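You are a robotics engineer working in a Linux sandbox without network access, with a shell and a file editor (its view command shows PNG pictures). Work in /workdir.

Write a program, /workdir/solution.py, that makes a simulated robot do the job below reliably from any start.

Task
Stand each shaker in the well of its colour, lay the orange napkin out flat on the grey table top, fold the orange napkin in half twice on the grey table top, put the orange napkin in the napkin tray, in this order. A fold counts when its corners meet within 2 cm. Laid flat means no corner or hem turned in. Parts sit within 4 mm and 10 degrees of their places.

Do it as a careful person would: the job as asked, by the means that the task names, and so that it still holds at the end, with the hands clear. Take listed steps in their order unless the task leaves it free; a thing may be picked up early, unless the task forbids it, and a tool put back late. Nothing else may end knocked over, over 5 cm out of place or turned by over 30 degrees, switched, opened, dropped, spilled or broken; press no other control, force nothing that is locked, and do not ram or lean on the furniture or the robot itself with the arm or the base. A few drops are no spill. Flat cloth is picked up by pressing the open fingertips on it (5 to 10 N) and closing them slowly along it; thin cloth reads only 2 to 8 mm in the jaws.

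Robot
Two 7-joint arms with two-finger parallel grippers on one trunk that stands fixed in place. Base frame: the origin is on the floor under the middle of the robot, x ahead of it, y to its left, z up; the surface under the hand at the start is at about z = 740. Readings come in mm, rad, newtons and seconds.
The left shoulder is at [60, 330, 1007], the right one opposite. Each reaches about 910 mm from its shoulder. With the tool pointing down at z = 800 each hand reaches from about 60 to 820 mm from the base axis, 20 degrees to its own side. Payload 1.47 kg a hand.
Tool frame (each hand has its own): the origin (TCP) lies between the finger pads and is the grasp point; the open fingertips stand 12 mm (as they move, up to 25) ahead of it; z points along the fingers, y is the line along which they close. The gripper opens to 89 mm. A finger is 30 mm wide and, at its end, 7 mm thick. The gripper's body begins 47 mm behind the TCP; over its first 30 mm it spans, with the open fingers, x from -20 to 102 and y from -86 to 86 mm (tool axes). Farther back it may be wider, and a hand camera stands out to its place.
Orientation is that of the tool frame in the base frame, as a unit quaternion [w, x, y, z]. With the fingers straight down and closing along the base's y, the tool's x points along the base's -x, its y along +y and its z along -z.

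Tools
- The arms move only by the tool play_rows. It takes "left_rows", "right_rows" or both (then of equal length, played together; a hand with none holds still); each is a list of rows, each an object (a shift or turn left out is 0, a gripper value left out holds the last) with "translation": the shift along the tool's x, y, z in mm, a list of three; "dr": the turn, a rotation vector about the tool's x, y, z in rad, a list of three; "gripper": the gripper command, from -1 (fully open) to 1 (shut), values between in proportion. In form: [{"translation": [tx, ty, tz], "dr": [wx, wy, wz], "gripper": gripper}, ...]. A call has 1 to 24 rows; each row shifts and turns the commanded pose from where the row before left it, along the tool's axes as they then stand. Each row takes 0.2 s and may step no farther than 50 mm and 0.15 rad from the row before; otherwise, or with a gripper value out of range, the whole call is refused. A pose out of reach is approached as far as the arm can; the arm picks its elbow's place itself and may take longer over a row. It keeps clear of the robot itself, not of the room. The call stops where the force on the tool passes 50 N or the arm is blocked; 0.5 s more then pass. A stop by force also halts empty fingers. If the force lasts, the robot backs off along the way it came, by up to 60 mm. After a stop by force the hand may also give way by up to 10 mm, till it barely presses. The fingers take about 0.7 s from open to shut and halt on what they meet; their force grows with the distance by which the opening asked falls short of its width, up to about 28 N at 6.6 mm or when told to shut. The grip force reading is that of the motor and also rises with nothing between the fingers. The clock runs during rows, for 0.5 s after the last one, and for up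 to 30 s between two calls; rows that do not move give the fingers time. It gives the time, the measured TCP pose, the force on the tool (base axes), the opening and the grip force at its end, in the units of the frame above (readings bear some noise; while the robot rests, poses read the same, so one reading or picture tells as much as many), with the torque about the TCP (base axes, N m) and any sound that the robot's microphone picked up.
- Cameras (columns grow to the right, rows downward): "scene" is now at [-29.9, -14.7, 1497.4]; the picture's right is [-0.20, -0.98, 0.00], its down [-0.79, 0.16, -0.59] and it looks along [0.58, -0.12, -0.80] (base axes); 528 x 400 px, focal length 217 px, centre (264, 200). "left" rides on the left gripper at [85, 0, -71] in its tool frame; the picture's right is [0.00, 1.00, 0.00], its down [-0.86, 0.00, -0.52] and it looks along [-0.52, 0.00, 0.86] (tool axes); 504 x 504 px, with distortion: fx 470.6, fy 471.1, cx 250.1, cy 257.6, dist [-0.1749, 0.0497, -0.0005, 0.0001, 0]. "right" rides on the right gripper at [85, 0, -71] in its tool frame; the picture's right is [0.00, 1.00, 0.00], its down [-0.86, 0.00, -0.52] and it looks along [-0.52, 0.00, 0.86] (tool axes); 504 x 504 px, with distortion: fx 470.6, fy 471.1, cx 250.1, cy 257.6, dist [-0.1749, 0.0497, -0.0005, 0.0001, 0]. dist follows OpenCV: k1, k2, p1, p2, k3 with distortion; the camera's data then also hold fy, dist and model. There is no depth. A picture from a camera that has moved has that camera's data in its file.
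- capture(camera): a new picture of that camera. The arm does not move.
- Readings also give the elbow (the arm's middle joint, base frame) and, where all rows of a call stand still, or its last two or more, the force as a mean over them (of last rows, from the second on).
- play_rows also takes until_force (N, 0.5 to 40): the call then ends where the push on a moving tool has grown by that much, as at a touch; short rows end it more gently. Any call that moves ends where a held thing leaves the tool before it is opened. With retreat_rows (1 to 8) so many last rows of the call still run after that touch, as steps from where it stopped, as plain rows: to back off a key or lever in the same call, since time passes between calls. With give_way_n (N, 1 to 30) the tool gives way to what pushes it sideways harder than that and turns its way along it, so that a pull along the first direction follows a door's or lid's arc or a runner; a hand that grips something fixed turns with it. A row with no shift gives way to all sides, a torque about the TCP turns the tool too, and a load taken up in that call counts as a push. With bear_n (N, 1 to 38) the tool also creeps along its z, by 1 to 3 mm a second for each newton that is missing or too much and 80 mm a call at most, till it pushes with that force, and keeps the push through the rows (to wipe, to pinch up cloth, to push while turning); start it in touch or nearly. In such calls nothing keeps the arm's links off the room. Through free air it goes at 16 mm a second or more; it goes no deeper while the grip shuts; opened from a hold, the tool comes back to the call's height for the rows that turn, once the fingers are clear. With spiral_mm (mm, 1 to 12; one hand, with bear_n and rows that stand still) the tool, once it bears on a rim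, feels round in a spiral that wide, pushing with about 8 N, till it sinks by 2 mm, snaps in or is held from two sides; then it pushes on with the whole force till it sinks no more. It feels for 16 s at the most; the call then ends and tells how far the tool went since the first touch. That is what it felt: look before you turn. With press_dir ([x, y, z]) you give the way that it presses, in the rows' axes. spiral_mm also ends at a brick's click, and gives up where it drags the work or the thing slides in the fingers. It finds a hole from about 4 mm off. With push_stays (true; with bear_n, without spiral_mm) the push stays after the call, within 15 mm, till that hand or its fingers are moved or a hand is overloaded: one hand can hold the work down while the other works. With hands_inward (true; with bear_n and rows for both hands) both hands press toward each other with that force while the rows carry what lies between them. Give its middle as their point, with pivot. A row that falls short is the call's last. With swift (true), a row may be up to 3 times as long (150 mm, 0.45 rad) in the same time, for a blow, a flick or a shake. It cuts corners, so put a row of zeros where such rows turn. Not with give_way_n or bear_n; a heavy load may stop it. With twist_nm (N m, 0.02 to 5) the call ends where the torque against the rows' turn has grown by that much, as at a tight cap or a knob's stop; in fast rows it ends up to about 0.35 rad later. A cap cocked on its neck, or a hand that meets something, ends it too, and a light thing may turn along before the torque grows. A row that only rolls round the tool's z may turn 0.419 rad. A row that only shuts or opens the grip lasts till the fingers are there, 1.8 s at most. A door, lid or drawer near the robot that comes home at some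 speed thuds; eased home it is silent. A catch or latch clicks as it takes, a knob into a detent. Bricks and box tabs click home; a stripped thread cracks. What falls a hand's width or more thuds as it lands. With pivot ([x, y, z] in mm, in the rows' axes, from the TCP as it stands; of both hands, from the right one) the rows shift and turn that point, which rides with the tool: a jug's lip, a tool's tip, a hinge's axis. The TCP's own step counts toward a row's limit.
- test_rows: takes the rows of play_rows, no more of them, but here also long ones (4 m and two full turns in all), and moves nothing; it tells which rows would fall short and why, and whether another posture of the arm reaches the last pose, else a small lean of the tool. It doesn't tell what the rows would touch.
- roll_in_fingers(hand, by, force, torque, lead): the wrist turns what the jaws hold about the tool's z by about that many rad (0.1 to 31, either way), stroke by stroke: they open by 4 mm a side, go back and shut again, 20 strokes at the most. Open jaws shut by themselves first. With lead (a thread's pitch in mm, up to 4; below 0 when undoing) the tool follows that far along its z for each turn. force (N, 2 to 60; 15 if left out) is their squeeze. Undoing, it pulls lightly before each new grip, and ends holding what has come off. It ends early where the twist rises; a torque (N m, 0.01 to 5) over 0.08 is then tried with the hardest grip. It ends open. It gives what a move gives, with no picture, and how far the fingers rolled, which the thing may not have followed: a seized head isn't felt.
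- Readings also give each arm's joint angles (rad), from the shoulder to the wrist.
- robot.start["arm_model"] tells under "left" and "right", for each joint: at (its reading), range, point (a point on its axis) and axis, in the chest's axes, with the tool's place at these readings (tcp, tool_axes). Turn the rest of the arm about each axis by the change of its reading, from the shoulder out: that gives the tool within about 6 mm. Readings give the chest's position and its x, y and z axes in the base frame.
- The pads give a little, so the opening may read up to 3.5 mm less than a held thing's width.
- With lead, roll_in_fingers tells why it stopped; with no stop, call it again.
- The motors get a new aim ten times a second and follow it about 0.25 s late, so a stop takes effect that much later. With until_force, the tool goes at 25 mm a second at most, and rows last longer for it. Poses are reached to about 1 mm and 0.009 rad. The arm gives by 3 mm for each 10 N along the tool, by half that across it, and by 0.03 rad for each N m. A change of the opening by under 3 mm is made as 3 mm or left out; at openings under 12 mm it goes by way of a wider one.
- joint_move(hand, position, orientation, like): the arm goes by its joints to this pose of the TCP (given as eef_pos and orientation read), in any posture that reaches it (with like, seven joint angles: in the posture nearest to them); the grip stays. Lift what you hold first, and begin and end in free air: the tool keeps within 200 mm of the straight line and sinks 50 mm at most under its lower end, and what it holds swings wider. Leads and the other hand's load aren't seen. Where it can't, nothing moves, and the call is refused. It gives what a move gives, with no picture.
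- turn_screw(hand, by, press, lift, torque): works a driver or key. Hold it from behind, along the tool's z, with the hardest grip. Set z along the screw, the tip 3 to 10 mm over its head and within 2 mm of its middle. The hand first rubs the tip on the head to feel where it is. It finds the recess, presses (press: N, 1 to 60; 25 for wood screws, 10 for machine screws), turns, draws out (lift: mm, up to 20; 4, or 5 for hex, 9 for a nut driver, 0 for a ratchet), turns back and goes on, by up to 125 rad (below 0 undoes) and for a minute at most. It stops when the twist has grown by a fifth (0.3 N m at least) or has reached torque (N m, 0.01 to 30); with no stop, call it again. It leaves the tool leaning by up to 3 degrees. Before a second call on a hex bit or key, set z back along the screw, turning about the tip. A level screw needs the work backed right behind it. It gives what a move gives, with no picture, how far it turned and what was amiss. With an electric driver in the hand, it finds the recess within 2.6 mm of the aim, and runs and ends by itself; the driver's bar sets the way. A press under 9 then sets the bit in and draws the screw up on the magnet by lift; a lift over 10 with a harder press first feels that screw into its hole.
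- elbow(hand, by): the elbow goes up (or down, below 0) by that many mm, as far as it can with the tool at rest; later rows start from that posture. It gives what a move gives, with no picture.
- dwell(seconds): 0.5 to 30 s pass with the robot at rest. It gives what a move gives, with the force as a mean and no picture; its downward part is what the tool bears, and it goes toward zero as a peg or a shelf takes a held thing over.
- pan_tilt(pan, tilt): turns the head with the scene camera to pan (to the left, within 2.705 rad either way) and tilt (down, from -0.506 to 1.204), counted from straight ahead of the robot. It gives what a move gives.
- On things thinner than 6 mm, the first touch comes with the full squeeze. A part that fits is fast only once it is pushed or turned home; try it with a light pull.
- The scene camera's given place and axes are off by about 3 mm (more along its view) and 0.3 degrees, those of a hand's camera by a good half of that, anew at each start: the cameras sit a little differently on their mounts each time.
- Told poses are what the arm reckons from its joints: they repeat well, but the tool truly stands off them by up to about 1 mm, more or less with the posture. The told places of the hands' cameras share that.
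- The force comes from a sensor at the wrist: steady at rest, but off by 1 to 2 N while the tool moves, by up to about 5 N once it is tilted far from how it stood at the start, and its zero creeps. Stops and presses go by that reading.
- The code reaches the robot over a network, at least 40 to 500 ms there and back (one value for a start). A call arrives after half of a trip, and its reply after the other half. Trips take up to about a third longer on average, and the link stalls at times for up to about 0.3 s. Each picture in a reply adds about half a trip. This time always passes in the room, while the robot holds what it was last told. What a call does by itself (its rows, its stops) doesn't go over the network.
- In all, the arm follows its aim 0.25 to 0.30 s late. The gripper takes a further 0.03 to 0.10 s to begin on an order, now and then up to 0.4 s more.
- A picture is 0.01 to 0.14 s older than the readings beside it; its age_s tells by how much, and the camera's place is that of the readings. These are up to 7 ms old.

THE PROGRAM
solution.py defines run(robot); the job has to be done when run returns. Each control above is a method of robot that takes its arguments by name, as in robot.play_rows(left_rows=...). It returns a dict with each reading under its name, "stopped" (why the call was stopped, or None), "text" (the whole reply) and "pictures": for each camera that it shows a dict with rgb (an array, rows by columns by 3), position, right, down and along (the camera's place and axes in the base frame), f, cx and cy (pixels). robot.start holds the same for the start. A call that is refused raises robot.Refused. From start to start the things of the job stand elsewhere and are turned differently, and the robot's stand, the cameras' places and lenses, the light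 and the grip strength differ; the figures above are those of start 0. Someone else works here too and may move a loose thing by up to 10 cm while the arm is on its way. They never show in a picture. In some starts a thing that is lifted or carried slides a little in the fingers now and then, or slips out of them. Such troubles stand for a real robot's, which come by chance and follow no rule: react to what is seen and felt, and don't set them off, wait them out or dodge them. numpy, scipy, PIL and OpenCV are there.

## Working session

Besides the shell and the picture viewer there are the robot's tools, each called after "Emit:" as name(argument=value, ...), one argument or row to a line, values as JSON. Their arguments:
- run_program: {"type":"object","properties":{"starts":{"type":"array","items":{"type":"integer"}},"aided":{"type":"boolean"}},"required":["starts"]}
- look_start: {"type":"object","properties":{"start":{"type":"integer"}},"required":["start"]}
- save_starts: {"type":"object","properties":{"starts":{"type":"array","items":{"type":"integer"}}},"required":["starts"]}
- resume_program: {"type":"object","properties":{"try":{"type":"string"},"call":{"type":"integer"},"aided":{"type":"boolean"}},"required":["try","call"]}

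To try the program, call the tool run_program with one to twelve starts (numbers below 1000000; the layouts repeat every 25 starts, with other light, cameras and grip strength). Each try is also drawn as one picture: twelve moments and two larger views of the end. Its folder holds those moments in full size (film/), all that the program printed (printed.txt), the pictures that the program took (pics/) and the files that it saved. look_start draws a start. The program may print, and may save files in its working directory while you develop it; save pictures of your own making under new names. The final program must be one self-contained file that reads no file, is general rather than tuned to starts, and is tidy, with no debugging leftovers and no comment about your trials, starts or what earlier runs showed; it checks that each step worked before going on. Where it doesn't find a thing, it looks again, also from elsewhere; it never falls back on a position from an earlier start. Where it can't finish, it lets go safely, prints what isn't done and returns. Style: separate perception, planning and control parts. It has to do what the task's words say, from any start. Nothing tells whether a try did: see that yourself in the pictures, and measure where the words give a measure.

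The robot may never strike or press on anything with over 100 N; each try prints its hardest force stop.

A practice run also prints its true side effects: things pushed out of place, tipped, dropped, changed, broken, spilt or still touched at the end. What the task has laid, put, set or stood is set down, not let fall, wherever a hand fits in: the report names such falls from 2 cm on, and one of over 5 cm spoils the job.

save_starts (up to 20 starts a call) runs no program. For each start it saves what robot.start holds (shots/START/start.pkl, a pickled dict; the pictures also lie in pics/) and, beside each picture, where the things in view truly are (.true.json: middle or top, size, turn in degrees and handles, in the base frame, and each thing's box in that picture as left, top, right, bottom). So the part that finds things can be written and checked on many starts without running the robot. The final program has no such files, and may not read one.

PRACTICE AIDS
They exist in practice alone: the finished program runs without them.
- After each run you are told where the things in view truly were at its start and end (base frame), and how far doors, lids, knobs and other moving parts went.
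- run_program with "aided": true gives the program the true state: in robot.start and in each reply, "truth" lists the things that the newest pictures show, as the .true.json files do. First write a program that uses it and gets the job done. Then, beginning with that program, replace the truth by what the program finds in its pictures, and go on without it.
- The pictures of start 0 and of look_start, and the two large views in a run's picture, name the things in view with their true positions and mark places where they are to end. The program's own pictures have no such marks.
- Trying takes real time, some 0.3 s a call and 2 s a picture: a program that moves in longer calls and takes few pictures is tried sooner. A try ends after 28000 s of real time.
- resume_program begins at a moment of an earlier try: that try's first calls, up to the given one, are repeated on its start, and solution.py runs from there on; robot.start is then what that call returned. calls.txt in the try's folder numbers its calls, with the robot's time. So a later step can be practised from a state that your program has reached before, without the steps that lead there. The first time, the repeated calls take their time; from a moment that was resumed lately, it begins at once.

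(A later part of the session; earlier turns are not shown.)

```bash
cd /workdir; cat src/c_napkin.py src/e_clothplan.py
```

```text
# ---- napkin ------------------------------------------------------------------------------------------

@dataclass
class Corner:
    """A sharp tip of the napkin's outline, so many mm along that outline."""
    tip: np.ndarray
    outward: np.ndarray
    quality: float
    along: int
    bared: float        # how far both hems run straight from the tip


def orange_mask(colours):
    hue, saturation, value = hsv(colours)
    return (hue > 6) & (hue < 25) & (saturation > 0.42) & (value > 0.06)


def fit_line(points):
    """A point and the direction of the straight line through these points, strays being left out."""
    weight = np.ones(len(points))
    for scale in (8.0, 4.0, 2.0, 2.0):
        middle = np.average(points, axis=0, weights=weight)
        way = np.linalg.svd((points - middle) * np.sqrt(weight)[:, None], full_matrices=False)[2][0]
        weight = 1 / (1 + ((points - middle) @ left_of(way) / scale) ** 2)
    return middle, way


def crossing_of(first, second):
    (a, u), (b, v) = first, second
    return a + u * np.linalg.lstsq(np.column_stack([u, -v]), b - a, rcond=None)[0][0]


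class Napkin:
    """The napkin as one picture shows it from above."""

    def __init__(self, picture, grid, z):
        self.grid, self.z = grid, z
        self.colours, seen = picture.top_view(grid, z)
        mask = ndimage.binary_closing(orange_mask(self.colours) & seen, iterations=1)
        labels, count = ndimage.label(ndimage.binary_opening(mask, iterations=int(5 / grid.step)))
        sizes = np.bincount(labels.ravel())[1:] * grid.step ** 2
        if count == 0 or sizes.max() < 600:
            raise Trouble("the napkin is not in view")
        body = labels == 1 + sizes.argmax()
        self.mask = ndimage.binary_fill_holes(ndimage.binary_dilation(body, iterations=int(12 / grid.step), mask=mask))
        self.area = self.mask.sum() * grid.step ** 2
        self.centre = grid.xy[self.mask].mean(0)
        self.in_view = ndimage.minimum_filter(seen, int(12 / grid.step), mode="constant")
        self.cut_off = bool((self.mask & ~self.in_view).any())
        self.outline = self._outline()
        self.corners = self._corners()
        self.quad = self._quad()

    def _outline(self):
        """The outline, anticlockwise, with a point every mm."""
        contours, _ = cv2.findContours(self.mask.astype(np.uint8), cv2.RETR_EXTERNAL, cv2.CHAIN_APPROX_NONE)
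        points = self.grid.place(max(contours, key=len)[:, 0, ::-1])
        points = ndimage.gaussian_filter1d(points, 1.0, axis=0, mode="wrap")
        if cv2.contourArea(points.astype(np.float32), oriented=True) < 0:
            points = points[::-1]
        lengths = np.concatenate([[0], np.cumsum(np.linalg.norm(np.diff(points, axis=0), axis=1))])
        return np.column_stack([np.interp(np.arange(0, lengths[-1]), lengths, points[:, k]) for k in range(2)])

    def _corners(self):
        """Tips where two straight stretches of the outline meet; a fold is rounded and gets a low quality."""
        points = self.outline
        before, after = np.roll(points, 12, 0) - points, np.roll(points, -12, 0) - points
        opening = (np.arctan2(before[:, 1], before[:, 0]) - np.arctan2(after[:, 1], after[:, 0])) % (2 * math.pi)
        sharpest = (opening == ndimage.minimum_filter1d(opening, 21, mode="wrap")) & (opening < math.radians(132))
        corners = []
        for index in np.flatnonzero(sharpest):
            legs = [points[(index + sign * np.arange(4, 19)) % len(points)] for sign in (-1, 1)]
            lines = [(middle, way * np.sign(way @ (middle - points[index]))) for middle, way in map(fit_line, legs)]
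            angle = math.acos(np.clip(lines[0][1] @ lines[1][1], -1, 1))
            tip = crossing_of(*lines)
            if math.radians(40) < angle < math.radians(135) and self.grid.read(self.in_view, tip, order=0):
                bluntness = max(norm(tip - points[index]) * math.tan(angle / 2) - 1.5, 0)
                bend = max(np.abs((leg - middle) @ left_of(way)).max() for leg, (middle, way) in zip(legs, lines))
                quality = math.exp(-((angle - math.pi / 2) / 0.45) ** 2 - (bluntness / 1.8) ** 2 - max(bend - 0.4, 0) ** 2)
                strays = [np.abs((points[(index + sign * np.arange(4, 60)) % len(points)] - middle) @ left_of(way))
                          for sign, (middle, way) in zip((-1, 1), lines)]
                bared = 4.0 + np.argmax(np.append(np.maximum(*strays) > 5.0, True))
                corners.append(Corner(tip, -unit(lines[0][1] + lines[1][1]), quality, int(index), bared))
        return corners

    def _quad(self):
        """The four straight lines that follow the outline best, away from its corners."""
        box = cv2.boxPoints(cv2.minAreaRect(self.outline.astype(np.float32))).astype(float)
        box = Quad(box[np.argsort([azimuth(corner - box.mean(0)) for corner in box])])
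        offsets = self.outline - box.corners[:, None]
        depths = np.array([offset @ left_of(unit(side)) for offset, side in zip(offsets, box.sides)])
        lines = []
        for k, side in enumerate(box.sides):
            share = offsets[k] @ side / (side @ side)
            points = self.outline[(depths.argmin(0) == k) & (np.abs(share - 0.5) < 0.42)]
            lines.append(fit_line(points) if len(points) > 20 else (box.corners[k], unit(side)))
        return Quad(np.array([crossing_of(lines[k - 1], lines[k]) for k in range(4)]))

    def corner_gaps(self):
        """How far the cloth stays short of each corner of its quad."""
        return np.linalg.norm(self.outline - self.quad.corners[:, None], axis=-1).min(1)

    def raggedness(self):
        """How far the outline strays from its quad at the most, inward or outward."""
        depths = [(self.outline - corner) @ left_of(unit(side)) for corner, side in zip(self.quad.corners, self.quad.sides)]
        return float(np.abs(np.min(depths, axis=0)).max())

    def waviness(self, first, second):
        """How far the outline between two corners strays from the straight line."""
        hem = np.roll(self.outline, -first.along, 0)[:(second.along - first.along) % len(self.outline)]
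        return float(np.abs((hem - first.tip) @ left_of(unit(second.tip - first.tip))).max())

    def rumpling(self):
        """The area, in square mm, over which shading shows ridges or edges inside the outline."""
        grey = np.log(self.colours[..., 0] + 0.02)
        weight = ndimage.binary_erosion(self.mask, iterations=2).astype(np.float32)
        fine, coarse = (cv2.GaussianBlur(grey * weight, (0, 0), sigma / self.grid.step)
                        / (cv2.GaussianBlur(weight, (0, 0), sigma / self.grid.step) + 1e-6) for sigma in (1.0, 5.0))
        inside = ndimage.binary_erosion(self.mask, iterations=int(7 / self.grid.step))
        return float((inside & (np.abs(fine - coarse) > 0.05)).sum() * self.grid.step ** 2)

    def is_unmoved(self, picture):
        """Whether a later picture, which may show only a part of it, agrees with this one."""
        colours, seen = picture.top_view(self.grid, self.z)
        seen &= np.linalg.norm(self.grid.xy - picture.place[:2], axis=-1) < 220.0
        orange = ndimage.binary_closing(orange_mask(colours), iterations=2)
        differs = ndimage.binary_opening((orange != self.mask) & seen & self.in_view, iterations=int(5 / self.grid.step))
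        return differs.sum() * self.grid.step ** 2 < 500.0


def find_napkin(pictures):
    """The middle of the largest orange patch on the table, or None."""
    colours, seen = mosaic(pictures, SURVEY_GRID, TABLE_Z + 10)
    labels, count = ndimage.label(ndimage.binary_opening(orange_mask(colours) & seen, iterations=6))
    if count == 0:
        return None
    return SURVEY_GRID.xy[labels == 1 + np.bincount(labels.ravel())[1:].argmax()].mean(0)


def without_camera_error(quads, yaws):
    """A quad from two views at different yaws: the error of the camera's mount turns with the yaw and drops out."""
    first, second = quads[0], quads[1].facing(-left_of(quads[0].sides[0]))
    seen = [quad.centre @ [1, 1j] for quad in (first, second)]
    turns = np.exp(1j * np.array(yaws))
    centre = (seen[0] * turns[1] - seen[1] * turns[0]) / (turns[1] - turns[0])
    return Quad((first.corners - first.centre + second.corners - second.centre) / 2 + [centre.real, centre.imag])


def bare_table(pictures, table, slabs):
    """For each cell of the survey grid, how far it lies inside the table top that is bare but for the napkin."""
    grid = SURVEY_GRID
    colours, seen = mosaic(pictures, grid, TABLE_Z)
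    colours = cv2.GaussianBlur(colours, (0, 0), 1.0)
    _, saturation, value = hsv(colours)
    grey = (saturation < 0.2) & (value > 0.35 * np.median(value[seen]))
    cloth = ndimage.binary_fill_holes(ndimage.binary_opening(orange_mask(colours), iterations=3))
    taken = ndimage.binary_opening(seen & ~grey & ~ndimage.binary_dilation(cloth, iterations=8))
    taken |= ndimage.binary_opening(~seen, iterations=12) | (table.margin(grid.xy) < 0)
    for slab in slabs:
        taken |= slab.distance(grid.xy) < 2.0
    return (ndimage.distance_transform_edt(~taken) - ndimage.distance_transform_edt(taken)) * grid.step


# ---- napkin ------------------------------------------------------------------------------------------

CORNER_PINCHES = ((3.0, 40.0), (10.0, 48.0), (12.0, 56.0))  # the outer finger's distance from the tip, and the opening
FOLD_INSET = 17.0                   # a pinch on the first fold's line lies this far from the hem
FOLD_GAP = 40.0
FOLD_HANG = 122.0                   # the length by which the halves hang under the fingertips
CREASE_PINCH = (5.0, 30.0)          # the outer finger's distance beyond the crease, and the opening
TRAY_STANDOFF = 55.0                # the hand lays the last fold down this far before the tray
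TRAY_WAY = ((185, 50), (125, 50), (60, 35), (5, 16), (0, 12))   # (distance before the end, fingertips' height)


def is_neat(napkin, folds):
    """Whether the napkin lies as the smooth rectangle that so many folds give."""
    lengths, gaps = np.sort(napkin.quad.lengths), napkin.corner_gaps()
    if folds == 0:
        return lengths[0] > 0.96 * NAPKIN_SIDE and gaps.max() < 6.0 and napkin.raggedness() < 8.0
    wanted = NAPKIN_SIDE * np.array([0.5, 0.5, 1 / folds, 1 / folds])
    return (np.abs(lengths - wanted).max() < 11.0 and gaps.max() < 14.0 and napkin.raggedness() < 12.0
            and napkin.rumpling() < 600.0)


def is_in_tray(world, napkin):
    return world.tray.distance(napkin.outline).max() < -TRAY_WALL


def laying_way(length, drag):
    """The fingertips' way, as (distance before the end, height), that lays hanging cloth down with its hem trailing.

    The hem meets the table at a shallow angle and is dragged on, so that it cannot tuck under.
    """
    run = np.array([0.0, 0.33, 0.6, 0.79, 0.93, 1.0]) * length + np.array([0.0, 0.65, 0.85, 0.93, 1.0, 1.0]) * drag
    heights = np.array([1.0, 0.87, 0.65, 0.43, 0.2, 0.0]) * length
    return [(run[-1] + 38.0, length + 15.0), *zip(run[-1] - run, heights)]


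@dataclass
class Stroke:
    """Pressed on the cloth, the fingers' middle slides from start to end while their opening changes."""
    start: np.ndarray
    end: np.ndarray
    yaw: float
    gaps: tuple


def pinch_at(point, yaw, gap, outward=(0.0, 0.0)):
    """A pinch about this point; given an outward direction, the inner finger stays and the outer comes to it."""
    return Stroke(point, point - gap / 2 * np.asarray(outward), yaw, (gap, 0.0))


def reaching_pose(hand, xy, height, frame):
    """A fingertip pose, leaned toward the shoulder as far as the arm's reach asks for."""
    for lean in np.arange(0.0, 0.7, 0.04):
        pose = fingertip_pose(xy, height, leaned(frame, SHOULDERS[hand][:2] - xy, lean))
        if reach_margin(hand, *pose) > 18.0:
            break
    return pose


def pinch_cost(world, hand, point, yaw):
    position, frame = fingertip_pose(point, world.floor(point), tool_frame(yaw))
    if abs(wrap(yaw - outward_yaw(hand, point))) > 2.6:
        return math.inf
    return pose_cost(world, hand, position, frame, 44.0, (), 100.0)


def best_pinch(world, point, direction):
    """The hand and the yaw for a pinch here that closes along this direction: (cost, hand, yaw)."""
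    yaws = {hand: closing_yaw(direction, outward_yaw(hand, point)) for hand in HANDS}
    return min((pinch_cost(world, hand, point, yaw) - SIDES[hand] * point[1] / 200.0, hand, yaw)
               for hand, yaw in yaws.items())


def room_for(world, centres, yaw, low, high):
    """How far a rectangle (from low to high in its own axes) lies inside the bare table, for each centre."""
    patch = Grid(low, high, (high[1] - low[1]) / 14).xy.reshape(-1, 2)
    offsets = patch @ np.array([heading(yaw), left_of(heading(yaw))])
    return SURVEY_GRID.read(world.bare, np.asarray(centres)[..., None, :] + offsets).min(-1)


def plan_work_area(world):
    """The bare place within easy reach of both hands on which the napkin is spread."""
    centres = Grid((330, -300), (600, 300), 8.0).xy.reshape(-1, 2)
    half = NAPKIN_SIDE / 2
    options = []
    for yaw in np.radians(np.arange(-30, 31, 10)):
        room = room_for(world, centres, yaw, (-half, -half), (half + 45, half))
        costs = np.linalg.norm(centres - (400, 0), axis=1) / 12 + 20 * abs(yaw) - np.minimum(room, 36.0)
        options.append((costs.min(), room[costs.argmin()], yaw, centres[costs.argmin()]))
    _, room, yaw, centre = min(options, key=lambda option: option[0])
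    if room < -15.0:
        raise Trouble("there is no room on the table to spread the napkin")
    return Slab(centre, float(yaw), (NAPKIN_SIDE, NAPKIN_SIDE), TABLE_Z)


def corner_point(corner, size):
    inset, gap = CORNER_PINCHES[size]
    return corner.tip - (inset + gap / 2) * corner.outward


@dataclass
class Spread:
    """How the hands hang the napkin from two corners; the first hand in corners grips first."""
    corners: dict
    yaws: dict              # of each hand as it pinches
    laid_yaws: dict         # and as it lays the cloth down
    lead: float             # +1: the held hem ends as the far one; -1: as the near one


def laid_outward(area, hand, lead):
    """The direction in which a hand's corner points once the napkin lies in the work area."""
    return unit(area.point(lead, SIDES[hand]) - area.centre)


def aside_pose(point, frame, other):
    """The pose in which a hand that has pinched here leaves room for a pinch at the other point."""
    away, span = unit(point - other), norm(point - other)
    lean = np.interp(span, (150.0, 260.0), (0.55, 0.0))
    return fingertip_pose(point + np.clip(118.0 - span, 0.0, 25.0) * away, 10.0, leaned(frame, away, lean))


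def hands_apart(points, yaws):
    """The room between the first hand, shut and moved aside, and the second, open and upright."""
    first, second = points
    poses = ((aside_pose(points[first], tool_frame(yaws[first]), points[second]), 0.0),
             (fingertip_pose(points[second], 0.0, tool_frame(yaws[second])), 44.0))
    clouds = [position + gripper_points(gap) @ frame.T for (position, frame), gap in poses]
    return float(KDTree(clouds[0]).query(clouds[1])[0].min())


def spread_options(world, corners, lead):
    """The ways in which these hands can take these corners, each with its cost."""
    area = world.work_area
    points = {hand: corner_point(corner, 0) for hand, corner in corners.items()}
    points = dict(sorted(points.items(), key=lambda item: -norm(item[1] - SHOULDERS[item[0]][:2])))
    turn = wrap(area.yaw + math.pi / 2 - azimuth(points["left"] - points["right"]))
    if abs(turn) > 1.95:
        return
    twists = {hand: wrap(azimuth(laid_outward(area, hand, lead)) - azimuth(corners[hand].outward) - turn) for hand in HANDS}
    for flips in product((0.0, math.pi), repeat=2):
        laid = {hand: closing_yaw(laid_outward(area, hand, lead), flip) for hand, flip in zip(HANDS, flips)}
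        yaws = {hand: laid[hand] - turn - twists[hand] for hand in HANDS}
        cost = 1.0 * turn ** 2 + 0.6 * lead + 0.5 * sum(twist ** 2 for twist in twists.values())
        for hand in HANDS:
            swings = (wrap(laid[hand] - outward_yaw(hand, area.centre)), wrap(yaws[hand] - outward_yaw(hand, points[hand])))
            cost += 0.15 * pinch_cost(world, hand, points[hand], yaws[hand]) + 0.15 * wrap(laid[hand]) ** 2
            if abs(swings[0]) > 2.6 or abs(swings[0] - turn - twists[hand] - swings[1]) > math.pi:
                cost = math.inf
        if cost < math.inf:
            room = hands_apart(points, yaws)
            if room > 12.0:
                yield cost + 20.0 / room, Spread({hand: corners[hand] for hand in points}, yaws, laid, lead)


def plan_spread(world, napkin):
    """The best two neighbouring corners to hang the napkin from, or None."""
    corners = [corner for corner in napkin.corners if corner.quality > 0.3]
    best_cost, best = 12.0, None
    for first, second in permutations(corners, 2):
        along = [(corner.along - first.along) % len(napkin.outline) / NAPKIN_SIDE for corner in corners]
        hem = (second.along - first.along) % len(napkin.outline) / NAPKIN_SIDE
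        if not 110.0 < norm(second.tip - first.tip) < NAPKIN_SIDE + 12 or hem > 1.25:
            continue
        doubt = 10.0 * max(0.0, hem - 1.05) + sum(3.0 * c.quality ** 4 for c, at in zip(corners, along) if 0 < at < hem)
        doubt += sum(3.0 * (1 - c.quality) + max(0.0, 45.0 - c.bared) / 12.0 for c in (first, second))
        if napkin.area > 0.7 * NAPKIN_SIDE ** 2:
            doubt += napkin.waviness(first, second) / 3.0 + max(0.0, 0.98 - hem) * 20.0
        for lead, taken in ((-1.0, {"left": first, "right": second}), (1.0, {"left": second, "right": first})):
            for cost, spread in spread_options(world, taken, lead):
                if cost + doubt < best_cost:
                    best_cost, best = cost + doubt, spread
    return best


@dataclass
class Fold:
    """The hands pinch the line of a fold, lift it and lay it down ahead of the two trailing halves."""
    pinches: dict
    lead: np.ndarray        # the side of the line on which the lower half lies, before it is lifted
    end: np.ndarray         # where the line's middle is laid down
    turn: float             # by which it turns on the way
    lean: float             # of the tools along their way, at its end


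def plan_first_fold(world, quad):
    """Both hands take the ends of the line across the flat napkin, and lay it down away from the robot; or None."""
    area = world.work_area
    quad = quad.facing(-heading(area.yaw))
    a, b, c, d = quad.corners
    ends = {"left": (a + d) / 2, "right": (b + c) / 2}
    across = unit(ends["left"] - ends["right"])
    pinches = {hand: pinch_at(end - SIDES[hand] * FOLD_INSET * across, azimuth(SIDES[hand] * across), FOLD_GAP)
               for hand, end in ends.items()}
    if any(pinch_cost(world, hand, pinch.start, pinch.yaw) == math.inf for hand, pinch in pinches.items()):
        return None
    lead = -left_of(across)
    return Fold(pinches, lead, area.point(55.0), wrap(area.yaw - azimuth(lead)), 0.6)


def tray_entries(world):
    """The four directions in which the folded napkin can be slid into the tray."""
    return [wrap(world.tray.yaw + k * math.pi / 2) for k in range(4)]


def before_tray(world, entry):
    return world.tray.centre - (TRAY_SIZE[0] / 2 + TRAY_STANDOFF) * heading(entry)


def plan_second_fold(world, quad):
    """One hand takes the middle of the folded strip, and lays it down with the new crease toward the tray; or None."""
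    longest = np.argmax(quad.lengths)
    along = unit(quad.sides[longest] - quad.sides[longest - 2])
    options = []
    for entry, lead, hand, flip in product(tray_entries(world), (along, -along), HANDS, (0.0, math.pi)):
        end = before_tray(world, entry)
        room = float(room_for(world, end, entry, (-NAPKIN_SIDE / 2, -NAPKIN_SIDE / 4), (0.0, NAPKIN_SIDE / 4)))
        yaw = closing_yaw(lead, outward_yaw(hand, quad.centre) + flip)
        turn = wrap(entry - azimuth(lead))
        swing = wrap(yaw - outward_yaw(hand, quad.centre)) + turn + outward_yaw(hand, quad.centre) - outward_yaw(hand, end)
        reach = reach_margin(hand, *fingertip_pose(end, 0.0, leaned(tool_frame(yaw + turn), heading(entry), 0.45)))
        cost = pinch_cost(world, hand, quad.centre, yaw) + 0.5 * swing ** 2 + 0.2 * turn ** 2 - SIDES[hand] * end[1] / 200.0
        cost += 10.0 * abs(entry) - min(room, 25.0)
        if cost < math.inf and abs(swing) < 2.6 and reach > 10.0 and room > -10.0:
            options.append((cost, Fold({hand: pinch_at(quad.centre, yaw, FOLD_GAP)}, lead, end, turn, 0.45)))
    return min(options, key=lambda option: option[0])[1] if options else None


def plan_tray_move(world, quad):
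    """The hand, its pinch on the last crease, and its way from there over the tray's rim; or None."""
    quad = quad.facing(world.crease)
    outward = -left_of(unit(quad.sides[0]))
    ahead = max(map(heading, tray_entries(world)), key=lambda way: way @ outward)
    beyond, gap = CREASE_PINCH
    start = quad.corners[:2].mean(0) + (beyond - gap / 2) * outward
    cost, hand, yaw = best_pinch(world, start, outward)
    if cost == math.inf:
        return None
    pinch, end = pinch_at(start, yaw, gap, outward), world.tray.centre + 55.0 * ahead
    way = [fingertip_pose(pinch.end, world.floor(start) + 10.0, tool_frame(yaw))]
    way += [reaching_pose(hand, end - before * ahead, height, tool_frame(closing_yaw(ahead, yaw)))
            for before, height in TRAY_WAY if before < max((end - pinch.end) @ ahead, 1.0)]
    return hand, pinch, way


def plan_draw(world, napkin, chance):
    """A hand, a tip of the napkin by which it can draw it out, and the yaw of its pinch; or None."""
    tips = list(napkin.corners)
    for along in range(0, len(napkin.outline), 30):
        tangent = unit(napkin.outline[(along + 15) % len(napkin.outline)] - napkin.outline[along - 15])
        tips.append(Corner(napkin.outline[along], -left_of(tangent), -1.0, along, 0.0))
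    options = []
    for tip in tips:
        cost, hand, yaw = best_pinch(world, corner_point(tip, 0), tip.outward)
        cost = 0.2 * cost - 2.0 * tip.quality - min(tip.bared, 45.0) / 45.0 - norm(tip.tip - napkin.centre) / 150.0
        options.append((cost + chance.uniform(0.0, 1.0), hand, tip, yaw))
    cost, *draw = min(options, key=lambda option: option[0])
    return draw if cost < math.inf else None
```

```bash
cd /workdir; cat src/f_control.py src/h_cloth.py
```

```text
# ======================================================================================================
# Control
# ======================================================================================================

EASY_POSTURE = [0.0, 0.0, 0.0, 1.8, 0.0, 1.3, 0.0]      # elbow up, wrist in the middle of its range
REST = {"left": camera_pose((400, 400, 1230)), "right": camera_pose((400, -400, 1230))}
TRAVEL_Z = TABLE_Z + 130.0                              # above this the fingers pass over everything


@dataclass
class Step:
    """A waypoint of one hand; what is None stays as it is. It takes at least so many rows."""
    position: np.ndarray = None
    frame: np.ndarray = None
    gap: float = None
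    rows: int = 1


class Arms:
    """The robot's hands and cameras, moved in terms of base-frame poses."""

    def __init__(self, robot):
        self.robot = robot
        self.readings = dict(robot.start)
        self.tints = {}

    def _take(self, reply):
        self.readings.update(reply)
        return reply

    def pose(self, hand):
        w, x, y, z = self.readings[hand + "_orientation"]
        return np.array(self.readings[hand + "_eef_pos"], float), Rotation.from_quat([x, y, z, w]).as_matrix()

    def position(self, hand):
        return self.pose(hand)[0]

    def gap(self, hand):
        return self.readings[hand + "_finger_gap"]

    def force(self, hand):
        return np.array(self.readings[hand + "_contact_force"], float)

    def look(self, camera):
        """A new picture, with the camera's colour cast taken out."""
        data = self._take(self.robot.capture(camera=camera))["pictures"][camera]
        picture = Picture(data, self.pose(camera), self.gap(camera)) if camera in HANDS else Picture(data)
        if camera not in self.tints:
            self.tints[camera] = picture.table_tint().astype(np.float32)
        picture.rgb /= self.tints[camera]
        return picture

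    def _rows(self, ways, pace):
        """Rows for each hand's list of steps; the hands reach their n-th steps together."""
        poses = {hand: self.pose(hand) for hand in ways}
        rows = {hand: [] for hand in ways}
        for steps in zip_longest(*ways.values(), fillvalue=Step()):
            legs, count = {}, 1
            for hand, step in zip(ways, steps):
                position, frame = poses[hand]
                shift = np.zeros(3) if step.position is None else step.position - position
                turn = np.zeros(3) if step.frame is None else turn_vector(frame.T @ step.frame)
                legs[hand] = (frame, shift, turn, step.gap)
                poses[hand] = (position + shift, frame @ turn_matrix(turn))
                count = max(count, step.rows, math.ceil(norm(shift) / pace), math.ceil(norm(turn) / 0.14))
            for hand, (frame, shift, turn, gap) in legs.items():
                for k in range(count):
                    row = {"translation": ((frame @ turn_matrix(turn * k / count)).T @ shift / count).tolist(),
                           "dr": (turn / count).tolist()}
                    if gap is not None:
                        row["gripper"] = float(np.clip(1 - 2 * gap / FULL_GAP, -1, 1))
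                    rows[hand].append(row)
        return rows

    def move(self, ways, pace=48.0, **options):
        """Play {hand: [Step, ...]} at up to pace mm a row. Returns why it was stopped, or None."""
        rows = self._rows(ways, pace)
        for first in range(0, len(next(iter(rows.values()))), 24):
            batch = {hand + "_rows": rows[hand][first:first + 24] for hand in rows}
            stopped = self._take(self.robot.play_rows(**batch, **options))["stopped"]
            if stopped:
                return stopped
        return None

    def is_at(self, hand, position, frame, within=5.0):
        now, axes = self.pose(hand)
        return norm(now - position) < within and norm(turn_vector(axes.T @ frame)) < 0.06

    def swing(self, hand, position, frame):
        """Go by the joints into an easy posture; for free air only."""
        x, y, z, w = Rotation.from_matrix(frame).as_quat()
        try:
            self._take(self.robot.joint_move(hand=hand, position=[float(v) for v in position],
                                             orientation=[float(v) for v in (w, x, y, z)], like=EASY_POSTURE))
        except self.robot.Refused as refusal:
            raise Trouble(f"the {hand} arm cannot get there: {refusal}") from refusal

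    def travel(self, goals, gap=None):
        """Take empty hands to {hand: (position, frame)}, passing over the things on the table."""
        ways = {}
        for hand, (position, frame) in goals.items():
            now = self.position(hand)
            ways[hand] = [Step(at_height(now, max(now[2], TRAVEL_Z))),
                          Step(at_height(position, max(position[2], TRAVEL_Z)), frame, gap), Step(position)]
        self.move(ways)
        for hand, (position, frame) in goals.items():
            if not self.is_at(hand, position, frame):
                now = self.position(hand)
                self.move({hand: [Step(at_height(now, max(now[2], TRAVEL_Z + 60)))]})
                self.swing(hand, at_height(position, max(position[2], TRAVEL_Z + 60)), frame)
                self.move({hand: [Step(position, frame, gap)]})
                if not self.is_at(hand, position, frame):
                    raise Trouble(f"the {hand} hand fell short of {np.round(position)}")

    def rest(self, *hands):
        away = {hand: REST[hand] for hand in hands or HANDS if not self.is_at(hand, *REST[hand])}
        if away:
            self.travel(away, FULL_GAP)

    def settle(self, hand, position, frame):
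        """Come to rest at a pose, as exactly as the arm allows."""
        for _ in range(3):
            self.move({hand: [Step(position, frame), Step(rows=2)]}, pace=25.0)
            if norm(self.position(hand) - position) < 0.35:
                break

    def feel_down(self, hand, z, force):
        """Go down to this height, or till the hand meets something. Returns whether it did."""
        return bool(self.move({hand: [Step(at_height(self.position(hand), z))]}, pace=4.0, until_force=force))

    def set_gap(self, gap, *hands):
        self.move({hand: [Step(gap=gap)] for hand in hands})

    def down_in_tool(self, hand):
        return (self.pose(hand)[1].T @ -UP).tolist()

    def fingertips(self, hand):
        position, frame = self.pose(hand)
        return position + tip_length(self.gap(hand)) * frame[:, 2]

    def yaw(self, hand):
        return azimuth(self.pose(hand)[1][:, 0])

    def make_way(self, hand, xy):
        """Rest this hand well to its side of a place where the other is going to work."""
        position, frame = REST[hand]
        goal = np.array([position[0], SIDES[hand] * max(abs(position[1]), SIDES[hand] * xy[1] + 280.0), position[2]])
        if not self.is_at(hand, goal, frame):
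            self.travel({hand: (goal, frame)}, FULL_GAP)

    def hover(self, strokes):
        """Bring the fingers over their strokes, where their cameras see the cloth below."""
        self.travel({hand: (at_height(stroke.start, TRAVEL_Z), tool_frame(stroke.yaw)) for hand, stroke in strokes.items()},
                    max(stroke.gaps[0] for stroke in strokes.values()))

    def touch_down(self, strokes, floor=0.0):
        """Lower the fingertips onto the cloth where their strokes start."""
        poses = {hand: fingertip_pose(stroke.start, floor + 11.0, tool_frame(stroke.yaw)) for hand, stroke in strokes.items()}
        self.move({hand: [Step(position + 16 * UP, frame, strokes[hand].gaps[0]), Step(position, rows=2)]
                   for hand, (position, frame) in poses.items()})
        for hand, pose in poses.items():
            if not self.is_at(hand, *pose):
                raise Trouble(f"the {hand} hand does not get down to the cloth")
            self.feel_down(hand, TABLE_Z + 10.0, 3.0)

    def rub(self, strokes, force):
        """Run the strokes slowly, with the fingertips pressed down by this force."""
        count = math.ceil(max(max(abs(s.gaps[1] - s.gaps[0]), norm(s.end - s.start)) for s in strokes.values()) / 6.5)
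        ways = {}
        for hand, stroke in strokes.items():
            # A row that only works the grip would last till the fingers stand still, hence the slight rise.
            shift = at_height(stroke.end - stroke.start, 0.02 * count)
            ways[hand] = [Step(rows=4), *(Step(self.position(hand) + share * shift, gap=np.interp(share, (0, 1), stroke.gaps))
                                          for share in np.linspace(0, 1, count + 1)[1:]), Step(rows=4)]
        self.move(ways, bear_n=force)

    def holds(self, hand, width):
        return abs(self.gap(hand) - width) < 5.0

    def is_gripping(self, hand):
        return self.gap(hand) > 20.0 and self.readings[hand + "_grasp_force"] > 8.0

    def holds_cloth(self, hand, least=0.3):
        return least < self.gap(hand) < 16.0

    def carry_cloth(self, waypoints, pace):
        """Take the cloth through a list of {hand: (position, frame)}; the hands must arrive with it."""
        stopped = self.move({hand: [Step(*waypoint[hand]) for waypoint in waypoints] for hand in waypoints[0]}, pace)
        for hand, pose in waypoints[-1].items():
            if not self.holds_cloth(hand):
                raise Trouble(f"the napkin has slipped from the {hand} hand")
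        for hand, pose in waypoints[-1].items():
            if not self.is_at(hand, *pose, within=14.0):
                raise Trouble(f"the {hand} hand has fallen short with the napkin: {stopped}")

    def lift(self, height, *hands):
        self.move({hand: [Step(self.position(hand) + height * UP)] for hand in hands}, pace=15.0)




# ---- napkin ------------------------------------------------------------------------------------------

def look_down(arms, xy, height=500.0, yaw=0.0):
    """A picture from above this place, by the hand on its side."""
    hand = "left" if xy[1] > 0 else "right"
    place = at_height(xy - 0.1 * height * heading(yaw), TABLE_Z + height)
    arms.travel({hand: camera_pose(place, yaw), other_hand(hand): REST[other_hand(hand)]}, FULL_GAP)
    return arms.look(hand)


def locate_tray(arms, world):
    if tray := find_tray([look_down(arms, world.tray.centre)], world.table):
        world.tray = tray
    else:
        survey(arms, world)


def view_napkin(arms, world, yaw=0.0):
    """A top view of the whole napkin; where it isn't in view, it is looked for again."""
    for height in (500.0, 530.0, 560.0, 560.0):
        z = TABLE_Z + world.floor(world.napkin) + 1.5 + 2.5 * world.folds
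        try:
            napkin = Napkin(look_down(arms, world.napkin, height, yaw), Grid.around(world.napkin, 290, 1.0), z)
        except Trouble:
            survey(arms, world)
            continue
        world.napkin = napkin.outline.min(0) / 2 + napkin.outline.max(0) / 2
        if not napkin.cut_off:
            return napkin
    raise Trouble("the napkin is not wholly in view")


def measure_napkin(arms, world):
    """A top view of the napkin, and its quad free of the camera's error."""
    yaws = (-0.9, 0.9)
    centre, views = world.napkin, []
    for yaw in yaws:
        world.napkin = centre
        views.append(view_napkin(arms, world, yaw=yaw))
    if norm(views[0].centre - views[1].centre) > 9.0:
        raise Trouble("the napkin has been moved")
    return views[1], without_camera_error([view.quad for view in views], yaws)


def take_corner(arms, world, napkin, hand, corner, yaw):
    """Pinch a corner after a close look at it. Returns the pinch's size from CORNER_PINCHES."""
    lies_open = napkin.area > 0.7 * NAPKIN_SIDE ** 2
    for size in range(int(lies_open), len(CORNER_PINCHES)):
        gap = CORNER_PINCHES[size][1]
        arms.hover({hand: pinch_at(corner_point(corner, size), yaw, gap)})
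        close = Napkin(arms.look(hand), Grid.around(corner.tip, 90, 0.7), napkin.z)
        seen = [c for c in close.corners if norm(c.tip - corner.tip) < 35 and c.outward @ corner.outward > 0.75]
        corner = max(seen, key=lambda c: c.quality - norm(c.tip - corner.tip) / 100, default=corner)
        if np.linalg.norm(close.outline - corner.tip, axis=1).min() > 10.0:
            raise Trouble("the napkin's corner is not where it lay")
        pinch = pinch_at(corner_point(corner, size), closing_yaw(corner.outward, yaw), gap, corner.outward * lies_open)
        arms.touch_down({hand: pinch}, world.floor(pinch.start))
        arms.rub({hand: pinch}, 8.0)
        if arms.holds_cloth(hand, 1.3):
            return CORNER_PINCHES[size]
        arms.rub({hand: Stroke(pinch.end, pinch.start, pinch.yaw, (0.0, gap))}, 4.0)
    raise Trouble(f"the {hand} hand gets no hold on the napkin's corner")


def hem_poses(middle, yaw, span, height, yaws):
    """Both hands' poses at the ends of a held hem that lies square to this yaw."""
    return {hand: reaching_pose(hand, middle + SIDES[hand] * span / 2 * left_of(heading(yaw)), height, tool_frame(yaws[hand]))
            for hand in HANDS}


def pull_taut(arms, middle, yaw, span, yaws):
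    """Part the hands by steps till the hem between them is taut. Returns the span at which it is just straight."""
    def tension():
        arms.move({hand: [Step(*pose), Step(rows=3)] for hand, pose in hem_poses(middle, yaw, span, 330.0, yaws).items()})
        return (arms.force("right") - arms.force("left"))[:2] @ left_of(heading(yaw)) / 2

    slack = tension()
    while span < NAPKIN_SIDE - 10 and all(map(arms.holds_cloth, HANDS)):
        span += 8.0
        pull = tension() - slack
        if pull > 1.2:
            return span - 2.0 - 1.5 * pull
    return span


def hang_and_lay(arms, world, napkin, plan):
    """Take two corners, let the napkin hang from them and draw it down onto the work area."""
    area = world.work_area
    first, second = plan.corners
    arms.make_way(second, plan.corners[first].tip)
    grips = [take_corner(arms, world, napkin, first, plan.corners[first], plan.yaws[first])]
    point, upright = arms.fingertips(first)[:2], arms.pose(first)[1]
    arms.carry_cloth([{first: fingertip_pose(point, 6.0, upright)},
                      {first: aside_pose(point, upright, corner_point(plan.corners[second], 0))}], 25.0)
    grips.append(take_corner(arms, world, napkin, second, plan.corners[second], plan.yaws[second]))
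    tips = {hand: arms.fingertips(hand)[:2] for hand in HANDS}
    away, aside = unit(tips[first] - tips[second]), arms.pose(first)[1]

    span = NAPKIN_SIDE - np.sum(grips) / math.sqrt(2) - 4.0
    apart = np.clip(span - norm(tips[first] - tips[second]), 0.0, 40.0)
    start, start_yaw = (tips[first] + tips[second]) / 2, azimuth(tips["left"] - tips["right"]) - math.pi / 2
    hang = area.point(-plan.lead * 40.0)
    way = [{first: fingertip_pose(tips[first] + 0.75 * apart * away, 40.0, aside),
            second: fingertip_pose(tips[second] - 0.25 * apart * away, 40.0, arms.pose(second)[1])}]
    for share, height in ((0.33, 170.0), (0.66, 280.0), (1.0, 330.0)):
        yaws = {hand: plan.yaws[hand] + share * (plan.laid_yaws[hand] - plan.yaws[hand]) for hand in HANDS}
        way.append(hem_poses(start + share * (hang - start), start_yaw + share * wrap(area.yaw - start_yaw), span, height, yaws))
    arms.carry_cloth(way, 30.0)
    span = pull_taut(arms, hang, area.yaw, span, plan.laid_yaws)

    length = 0.5 * span + 115.0
    way = [hem_poses(area.point(plan.lead * (length - 122.0 - before)), area.yaw, span, max(height, 4.0), plan.laid_yaws)
           for before, height in laying_way(length, 65.0)]
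    arms.carry_cloth(way[:1], 25.0)
    arms.carry_cloth(way[1:], 20.0)
    for hand in HANDS:
        arms.feel_down(hand, TABLE_Z + 15.0, 3.0)
    gap = max(gap for _, gap in grips) + 8.0
    arms.rub({hand: Stroke(np.zeros(2), (gap / 2 + 2.0) * laid_outward(area, hand, plan.lead), plan.laid_yaws[hand], (0.0, gap))
              for hand in HANDS}, 6.0)
    arms.lift(30.0, *HANDS)
    world.napkin = area.centre


def smooth_corner(arms, world, napkin, k):
    """Hold the cloth down with one finger and stroke a blunt corner outward with the other."""
    outward, reach = napkin.quad.diagonal(k), max(14.0, napkin.corner_gaps()[k])
    start = napkin.quad.corners[k] - (18.0 + reach) * outward
    cost, hand, yaw = best_pinch(world, start, outward)
    if cost == math.inf:
        raise Trouble("a corner of the napkin is out of reach")
    stroke = {hand: Stroke(start, start + reach * outward, yaw, (16.0, 14.0 + 2 * reach))}
    arms.make_way(other_hand(hand), start)
    arms.hover(stroke)
    if not napkin.is_unmoved(arms.look(hand)):
        raise Trouble("the napkin has been moved")
    arms.touch_down(stroke)
    arms.rub(stroke, 6.0)
    arms.lift(25.0, hand)


def trail_out(arms, world, hand):
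    """Lay the napkin that hangs from one hand across the work area, so that it trails behind the hand."""
    area = world.work_area
    ahead = unit(area.point(-0.6, SIDES[hand]) - area.centre)
    frame = tool_frame(closing_yaw(ahead, arms.yaw(hand)))
    way = [reaching_pose(hand, area.centre + (160.0 - before) * ahead, max(height, 5.0), frame)
           for before, height in laying_way(330.0, 20.0)]
    arms.move({hand: [Step(*reaching_pose(hand, arms.fingertips(hand)[:2], 330.0, arms.pose(hand)[1]))]}, pace=30.0)
    arms.move({hand: [Step(*pose) for pose in way]}, pace=24.0)
    world.napkin = area.centre


def draw_out(arms, world, napkin):
    """Lift the napkin by one tip and trail it across the work area, which bares other corners."""
    plan = plan_draw(world, napkin, world.chance)
    if plan is None:
        raise Trouble("the napkin lies where no hand can take it")
    hand, tip, yaw = plan
    arms.make_way(other_hand(hand), min(tip.tip, world.work_area.point(0.0, -SIDES[hand] * 150.0), key=lambda xy: SIDES[hand] * xy[1]))
    take_corner(arms, world, napkin, hand, tip, yaw)
    world.folds = 0
    trail_out(arms, world, hand)
    let_go(arms, world)


def let_go(arms, world):
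    """Lay down whatever the hands still hold, and open them."""
    empty = [hand for hand in HANDS if not arms.holds_cloth(hand)]
    holding = [hand for hand in HANDS if hand not in empty]
    if empty:
        arms.set_gap(48.0, *empty)
        arms.lift(40.0, *empty)
    if len(holding) == 1 and arms.fingertips(holding[0])[2] > TABLE_Z + 35.0:
        arms.make_way(empty[0], world.work_area.point(0.0, SIDES[empty[0]] * 150.0))
        trail_out(arms, world, holding[0])
    if holding:
        arms.move({hand: [Step(arms.position(hand) - max(arms.fingertips(hand)[2] - TABLE_Z - 10.0, 0.0) * UP)] for hand in holding}, pace=20.0)
        arms.set_gap(48.0, *holding)
        arms.lift(40.0, *holding)


def flatten(arms, world, napkin):
    """One step toward a flat napkin."""
    gaps = napkin.corner_gaps()
    if napkin.quad.lengths.min() > 0.94 * NAPKIN_SIDE and 6.0 <= gaps.max() < 32.0 and world.smoothings < 3:
        world.smoothings += 1
        for k in np.flatnonzero(gaps > 5.0):
            smooth_corner(arms, world, napkin, k)
        return
    world.smoothings = 0
    if plan := plan_spread(world, napkin):
        hang_and_lay(arms, world, napkin, plan)
    else:
        draw_out(arms, world, napkin)


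def make_fold(arms, world, napkin, fold):
    hands = list(fold.pinches)
    middle = np.mean([pinch.start for pinch in fold.pinches.values()], axis=0)
    if len(hands) == 1:
        arms.make_way(other_hand(hands[0]), middle)
    arms.hover(fold.pinches)
    if not napkin.is_unmoved(arms.look(hands[0])):
        raise Trouble("the napkin has been moved")
    arms.touch_down(fold.pinches)
    arms.rub(fold.pinches, 8.0)
    if not all(map(arms.holds_cloth, hands)):
        arms.rub({hand: Stroke(p.start, p.start, p.yaw, p.gaps[::-1]) for hand, p in fold.pinches.items()}, 4.0)
        raise Trouble("the fingers get no hold on the line of the fold")

    ahead = heading(azimuth(fold.lead) + fold.turn)

    def poses(point, height, turn, lean=0.0):
        spin = turn_matrix(turn * UP)[:2, :2]
        return {hand: reaching_pose(hand, point + spin @ (pinch.start - middle), height, leaned(tool_frame(pinch.yaw + turn), ahead, lean))
                for hand, pinch in fold.pinches.items()}

    way = [poses(fold.end - before * ahead, max(height, 8.0), fold.turn, fold.lean * np.interp(height, (0, 25, 55), (1, 0.67, 0)))
           for before, height in laying_way(FOLD_HANG, 50.0)]
    arms.carry_cloth([poses(middle, FOLD_HANG + 15.0, 0.0), way[0]], 20.0)
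    arms.carry_cloth(way[1:], 16.0)
    leaving = [poses(fold.end + beyond * ahead, height, fold.turn, fold.lean) for beyond, height in ((28.0, 22.0), (36.0, 60.0))]
    arms.move({hand: [Step(gap=18.0), Step(rows=2), *(Step(*waypoint[hand]) for waypoint in leaving)] for hand in hands}, pace=10.0)
    world.napkin, world.crease, world.folds = fold.end - 50.0 * ahead, ahead, world.folds + 1


def put_in_tray(arms, world, napkin, plan):
    """Pinch the crease that faces the tray and slide the folded napkin over the rim."""
    hand, pinch, way = plan
    arms.make_way(other_hand(hand), pinch.start)
    arms.hover({hand: pinch})
    if not napkin.is_unmoved(arms.look(hand)):
        raise Trouble("the napkin has been moved")
    arms.touch_down({hand: pinch}, world.floor(pinch.start))
    arms.rub({hand: pinch}, 8.0)
    for poses in (way[:1], way[1:]):
        arms.carry_cloth([{hand: pose} for pose in poses], 16.0)
    arms.move({hand: [Step(gap=20.0), Step(gap=36.0), Step(rows=2)]})
    arms.lift(60.0, hand)
    world.napkin = world.tray.centre


def napkin_round(arms, world):
    """Look, and do what is due next for the napkin. Returns whether it lies folded in the tray."""
    if world.folds:
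        locate_tray(arms, world)
    napkin = view_napkin(arms, world)
    if not is_neat(napkin, world.folds):
        if world.folds and not is_neat(napkin, 0):
            draw_out(arms, world, napkin)
        else:
            world.folds = 0
            flatten(arms, world, napkin)
    elif world.folds < 2:
        napkin, quad = measure_napkin(arms, world)
        if fold := (plan_first_fold, plan_second_fold)[world.folds](world, quad):
            make_fold(arms, world, napkin, fold)
        else:
            draw_out(arms, world, napkin)
    elif is_in_tray(world, napkin):
        return True
    elif plan := plan_tray_move(world, napkin.quad):
        put_in_tray(arms, world, napkin, plan)
    else:
        draw_out(arms, world, napkin)
    return False


def do_napkin(arms, world):
    world.work_area = plan_work_area(world)
    for _ in range(14):
        try:
            if napkin_round(arms, world):
                return
        except Trouble as trouble:
            print(f"Trying again: {trouble}")
            let_go(arms, world)
    raise Trouble("the napkin does not get folded and into the tray")
```

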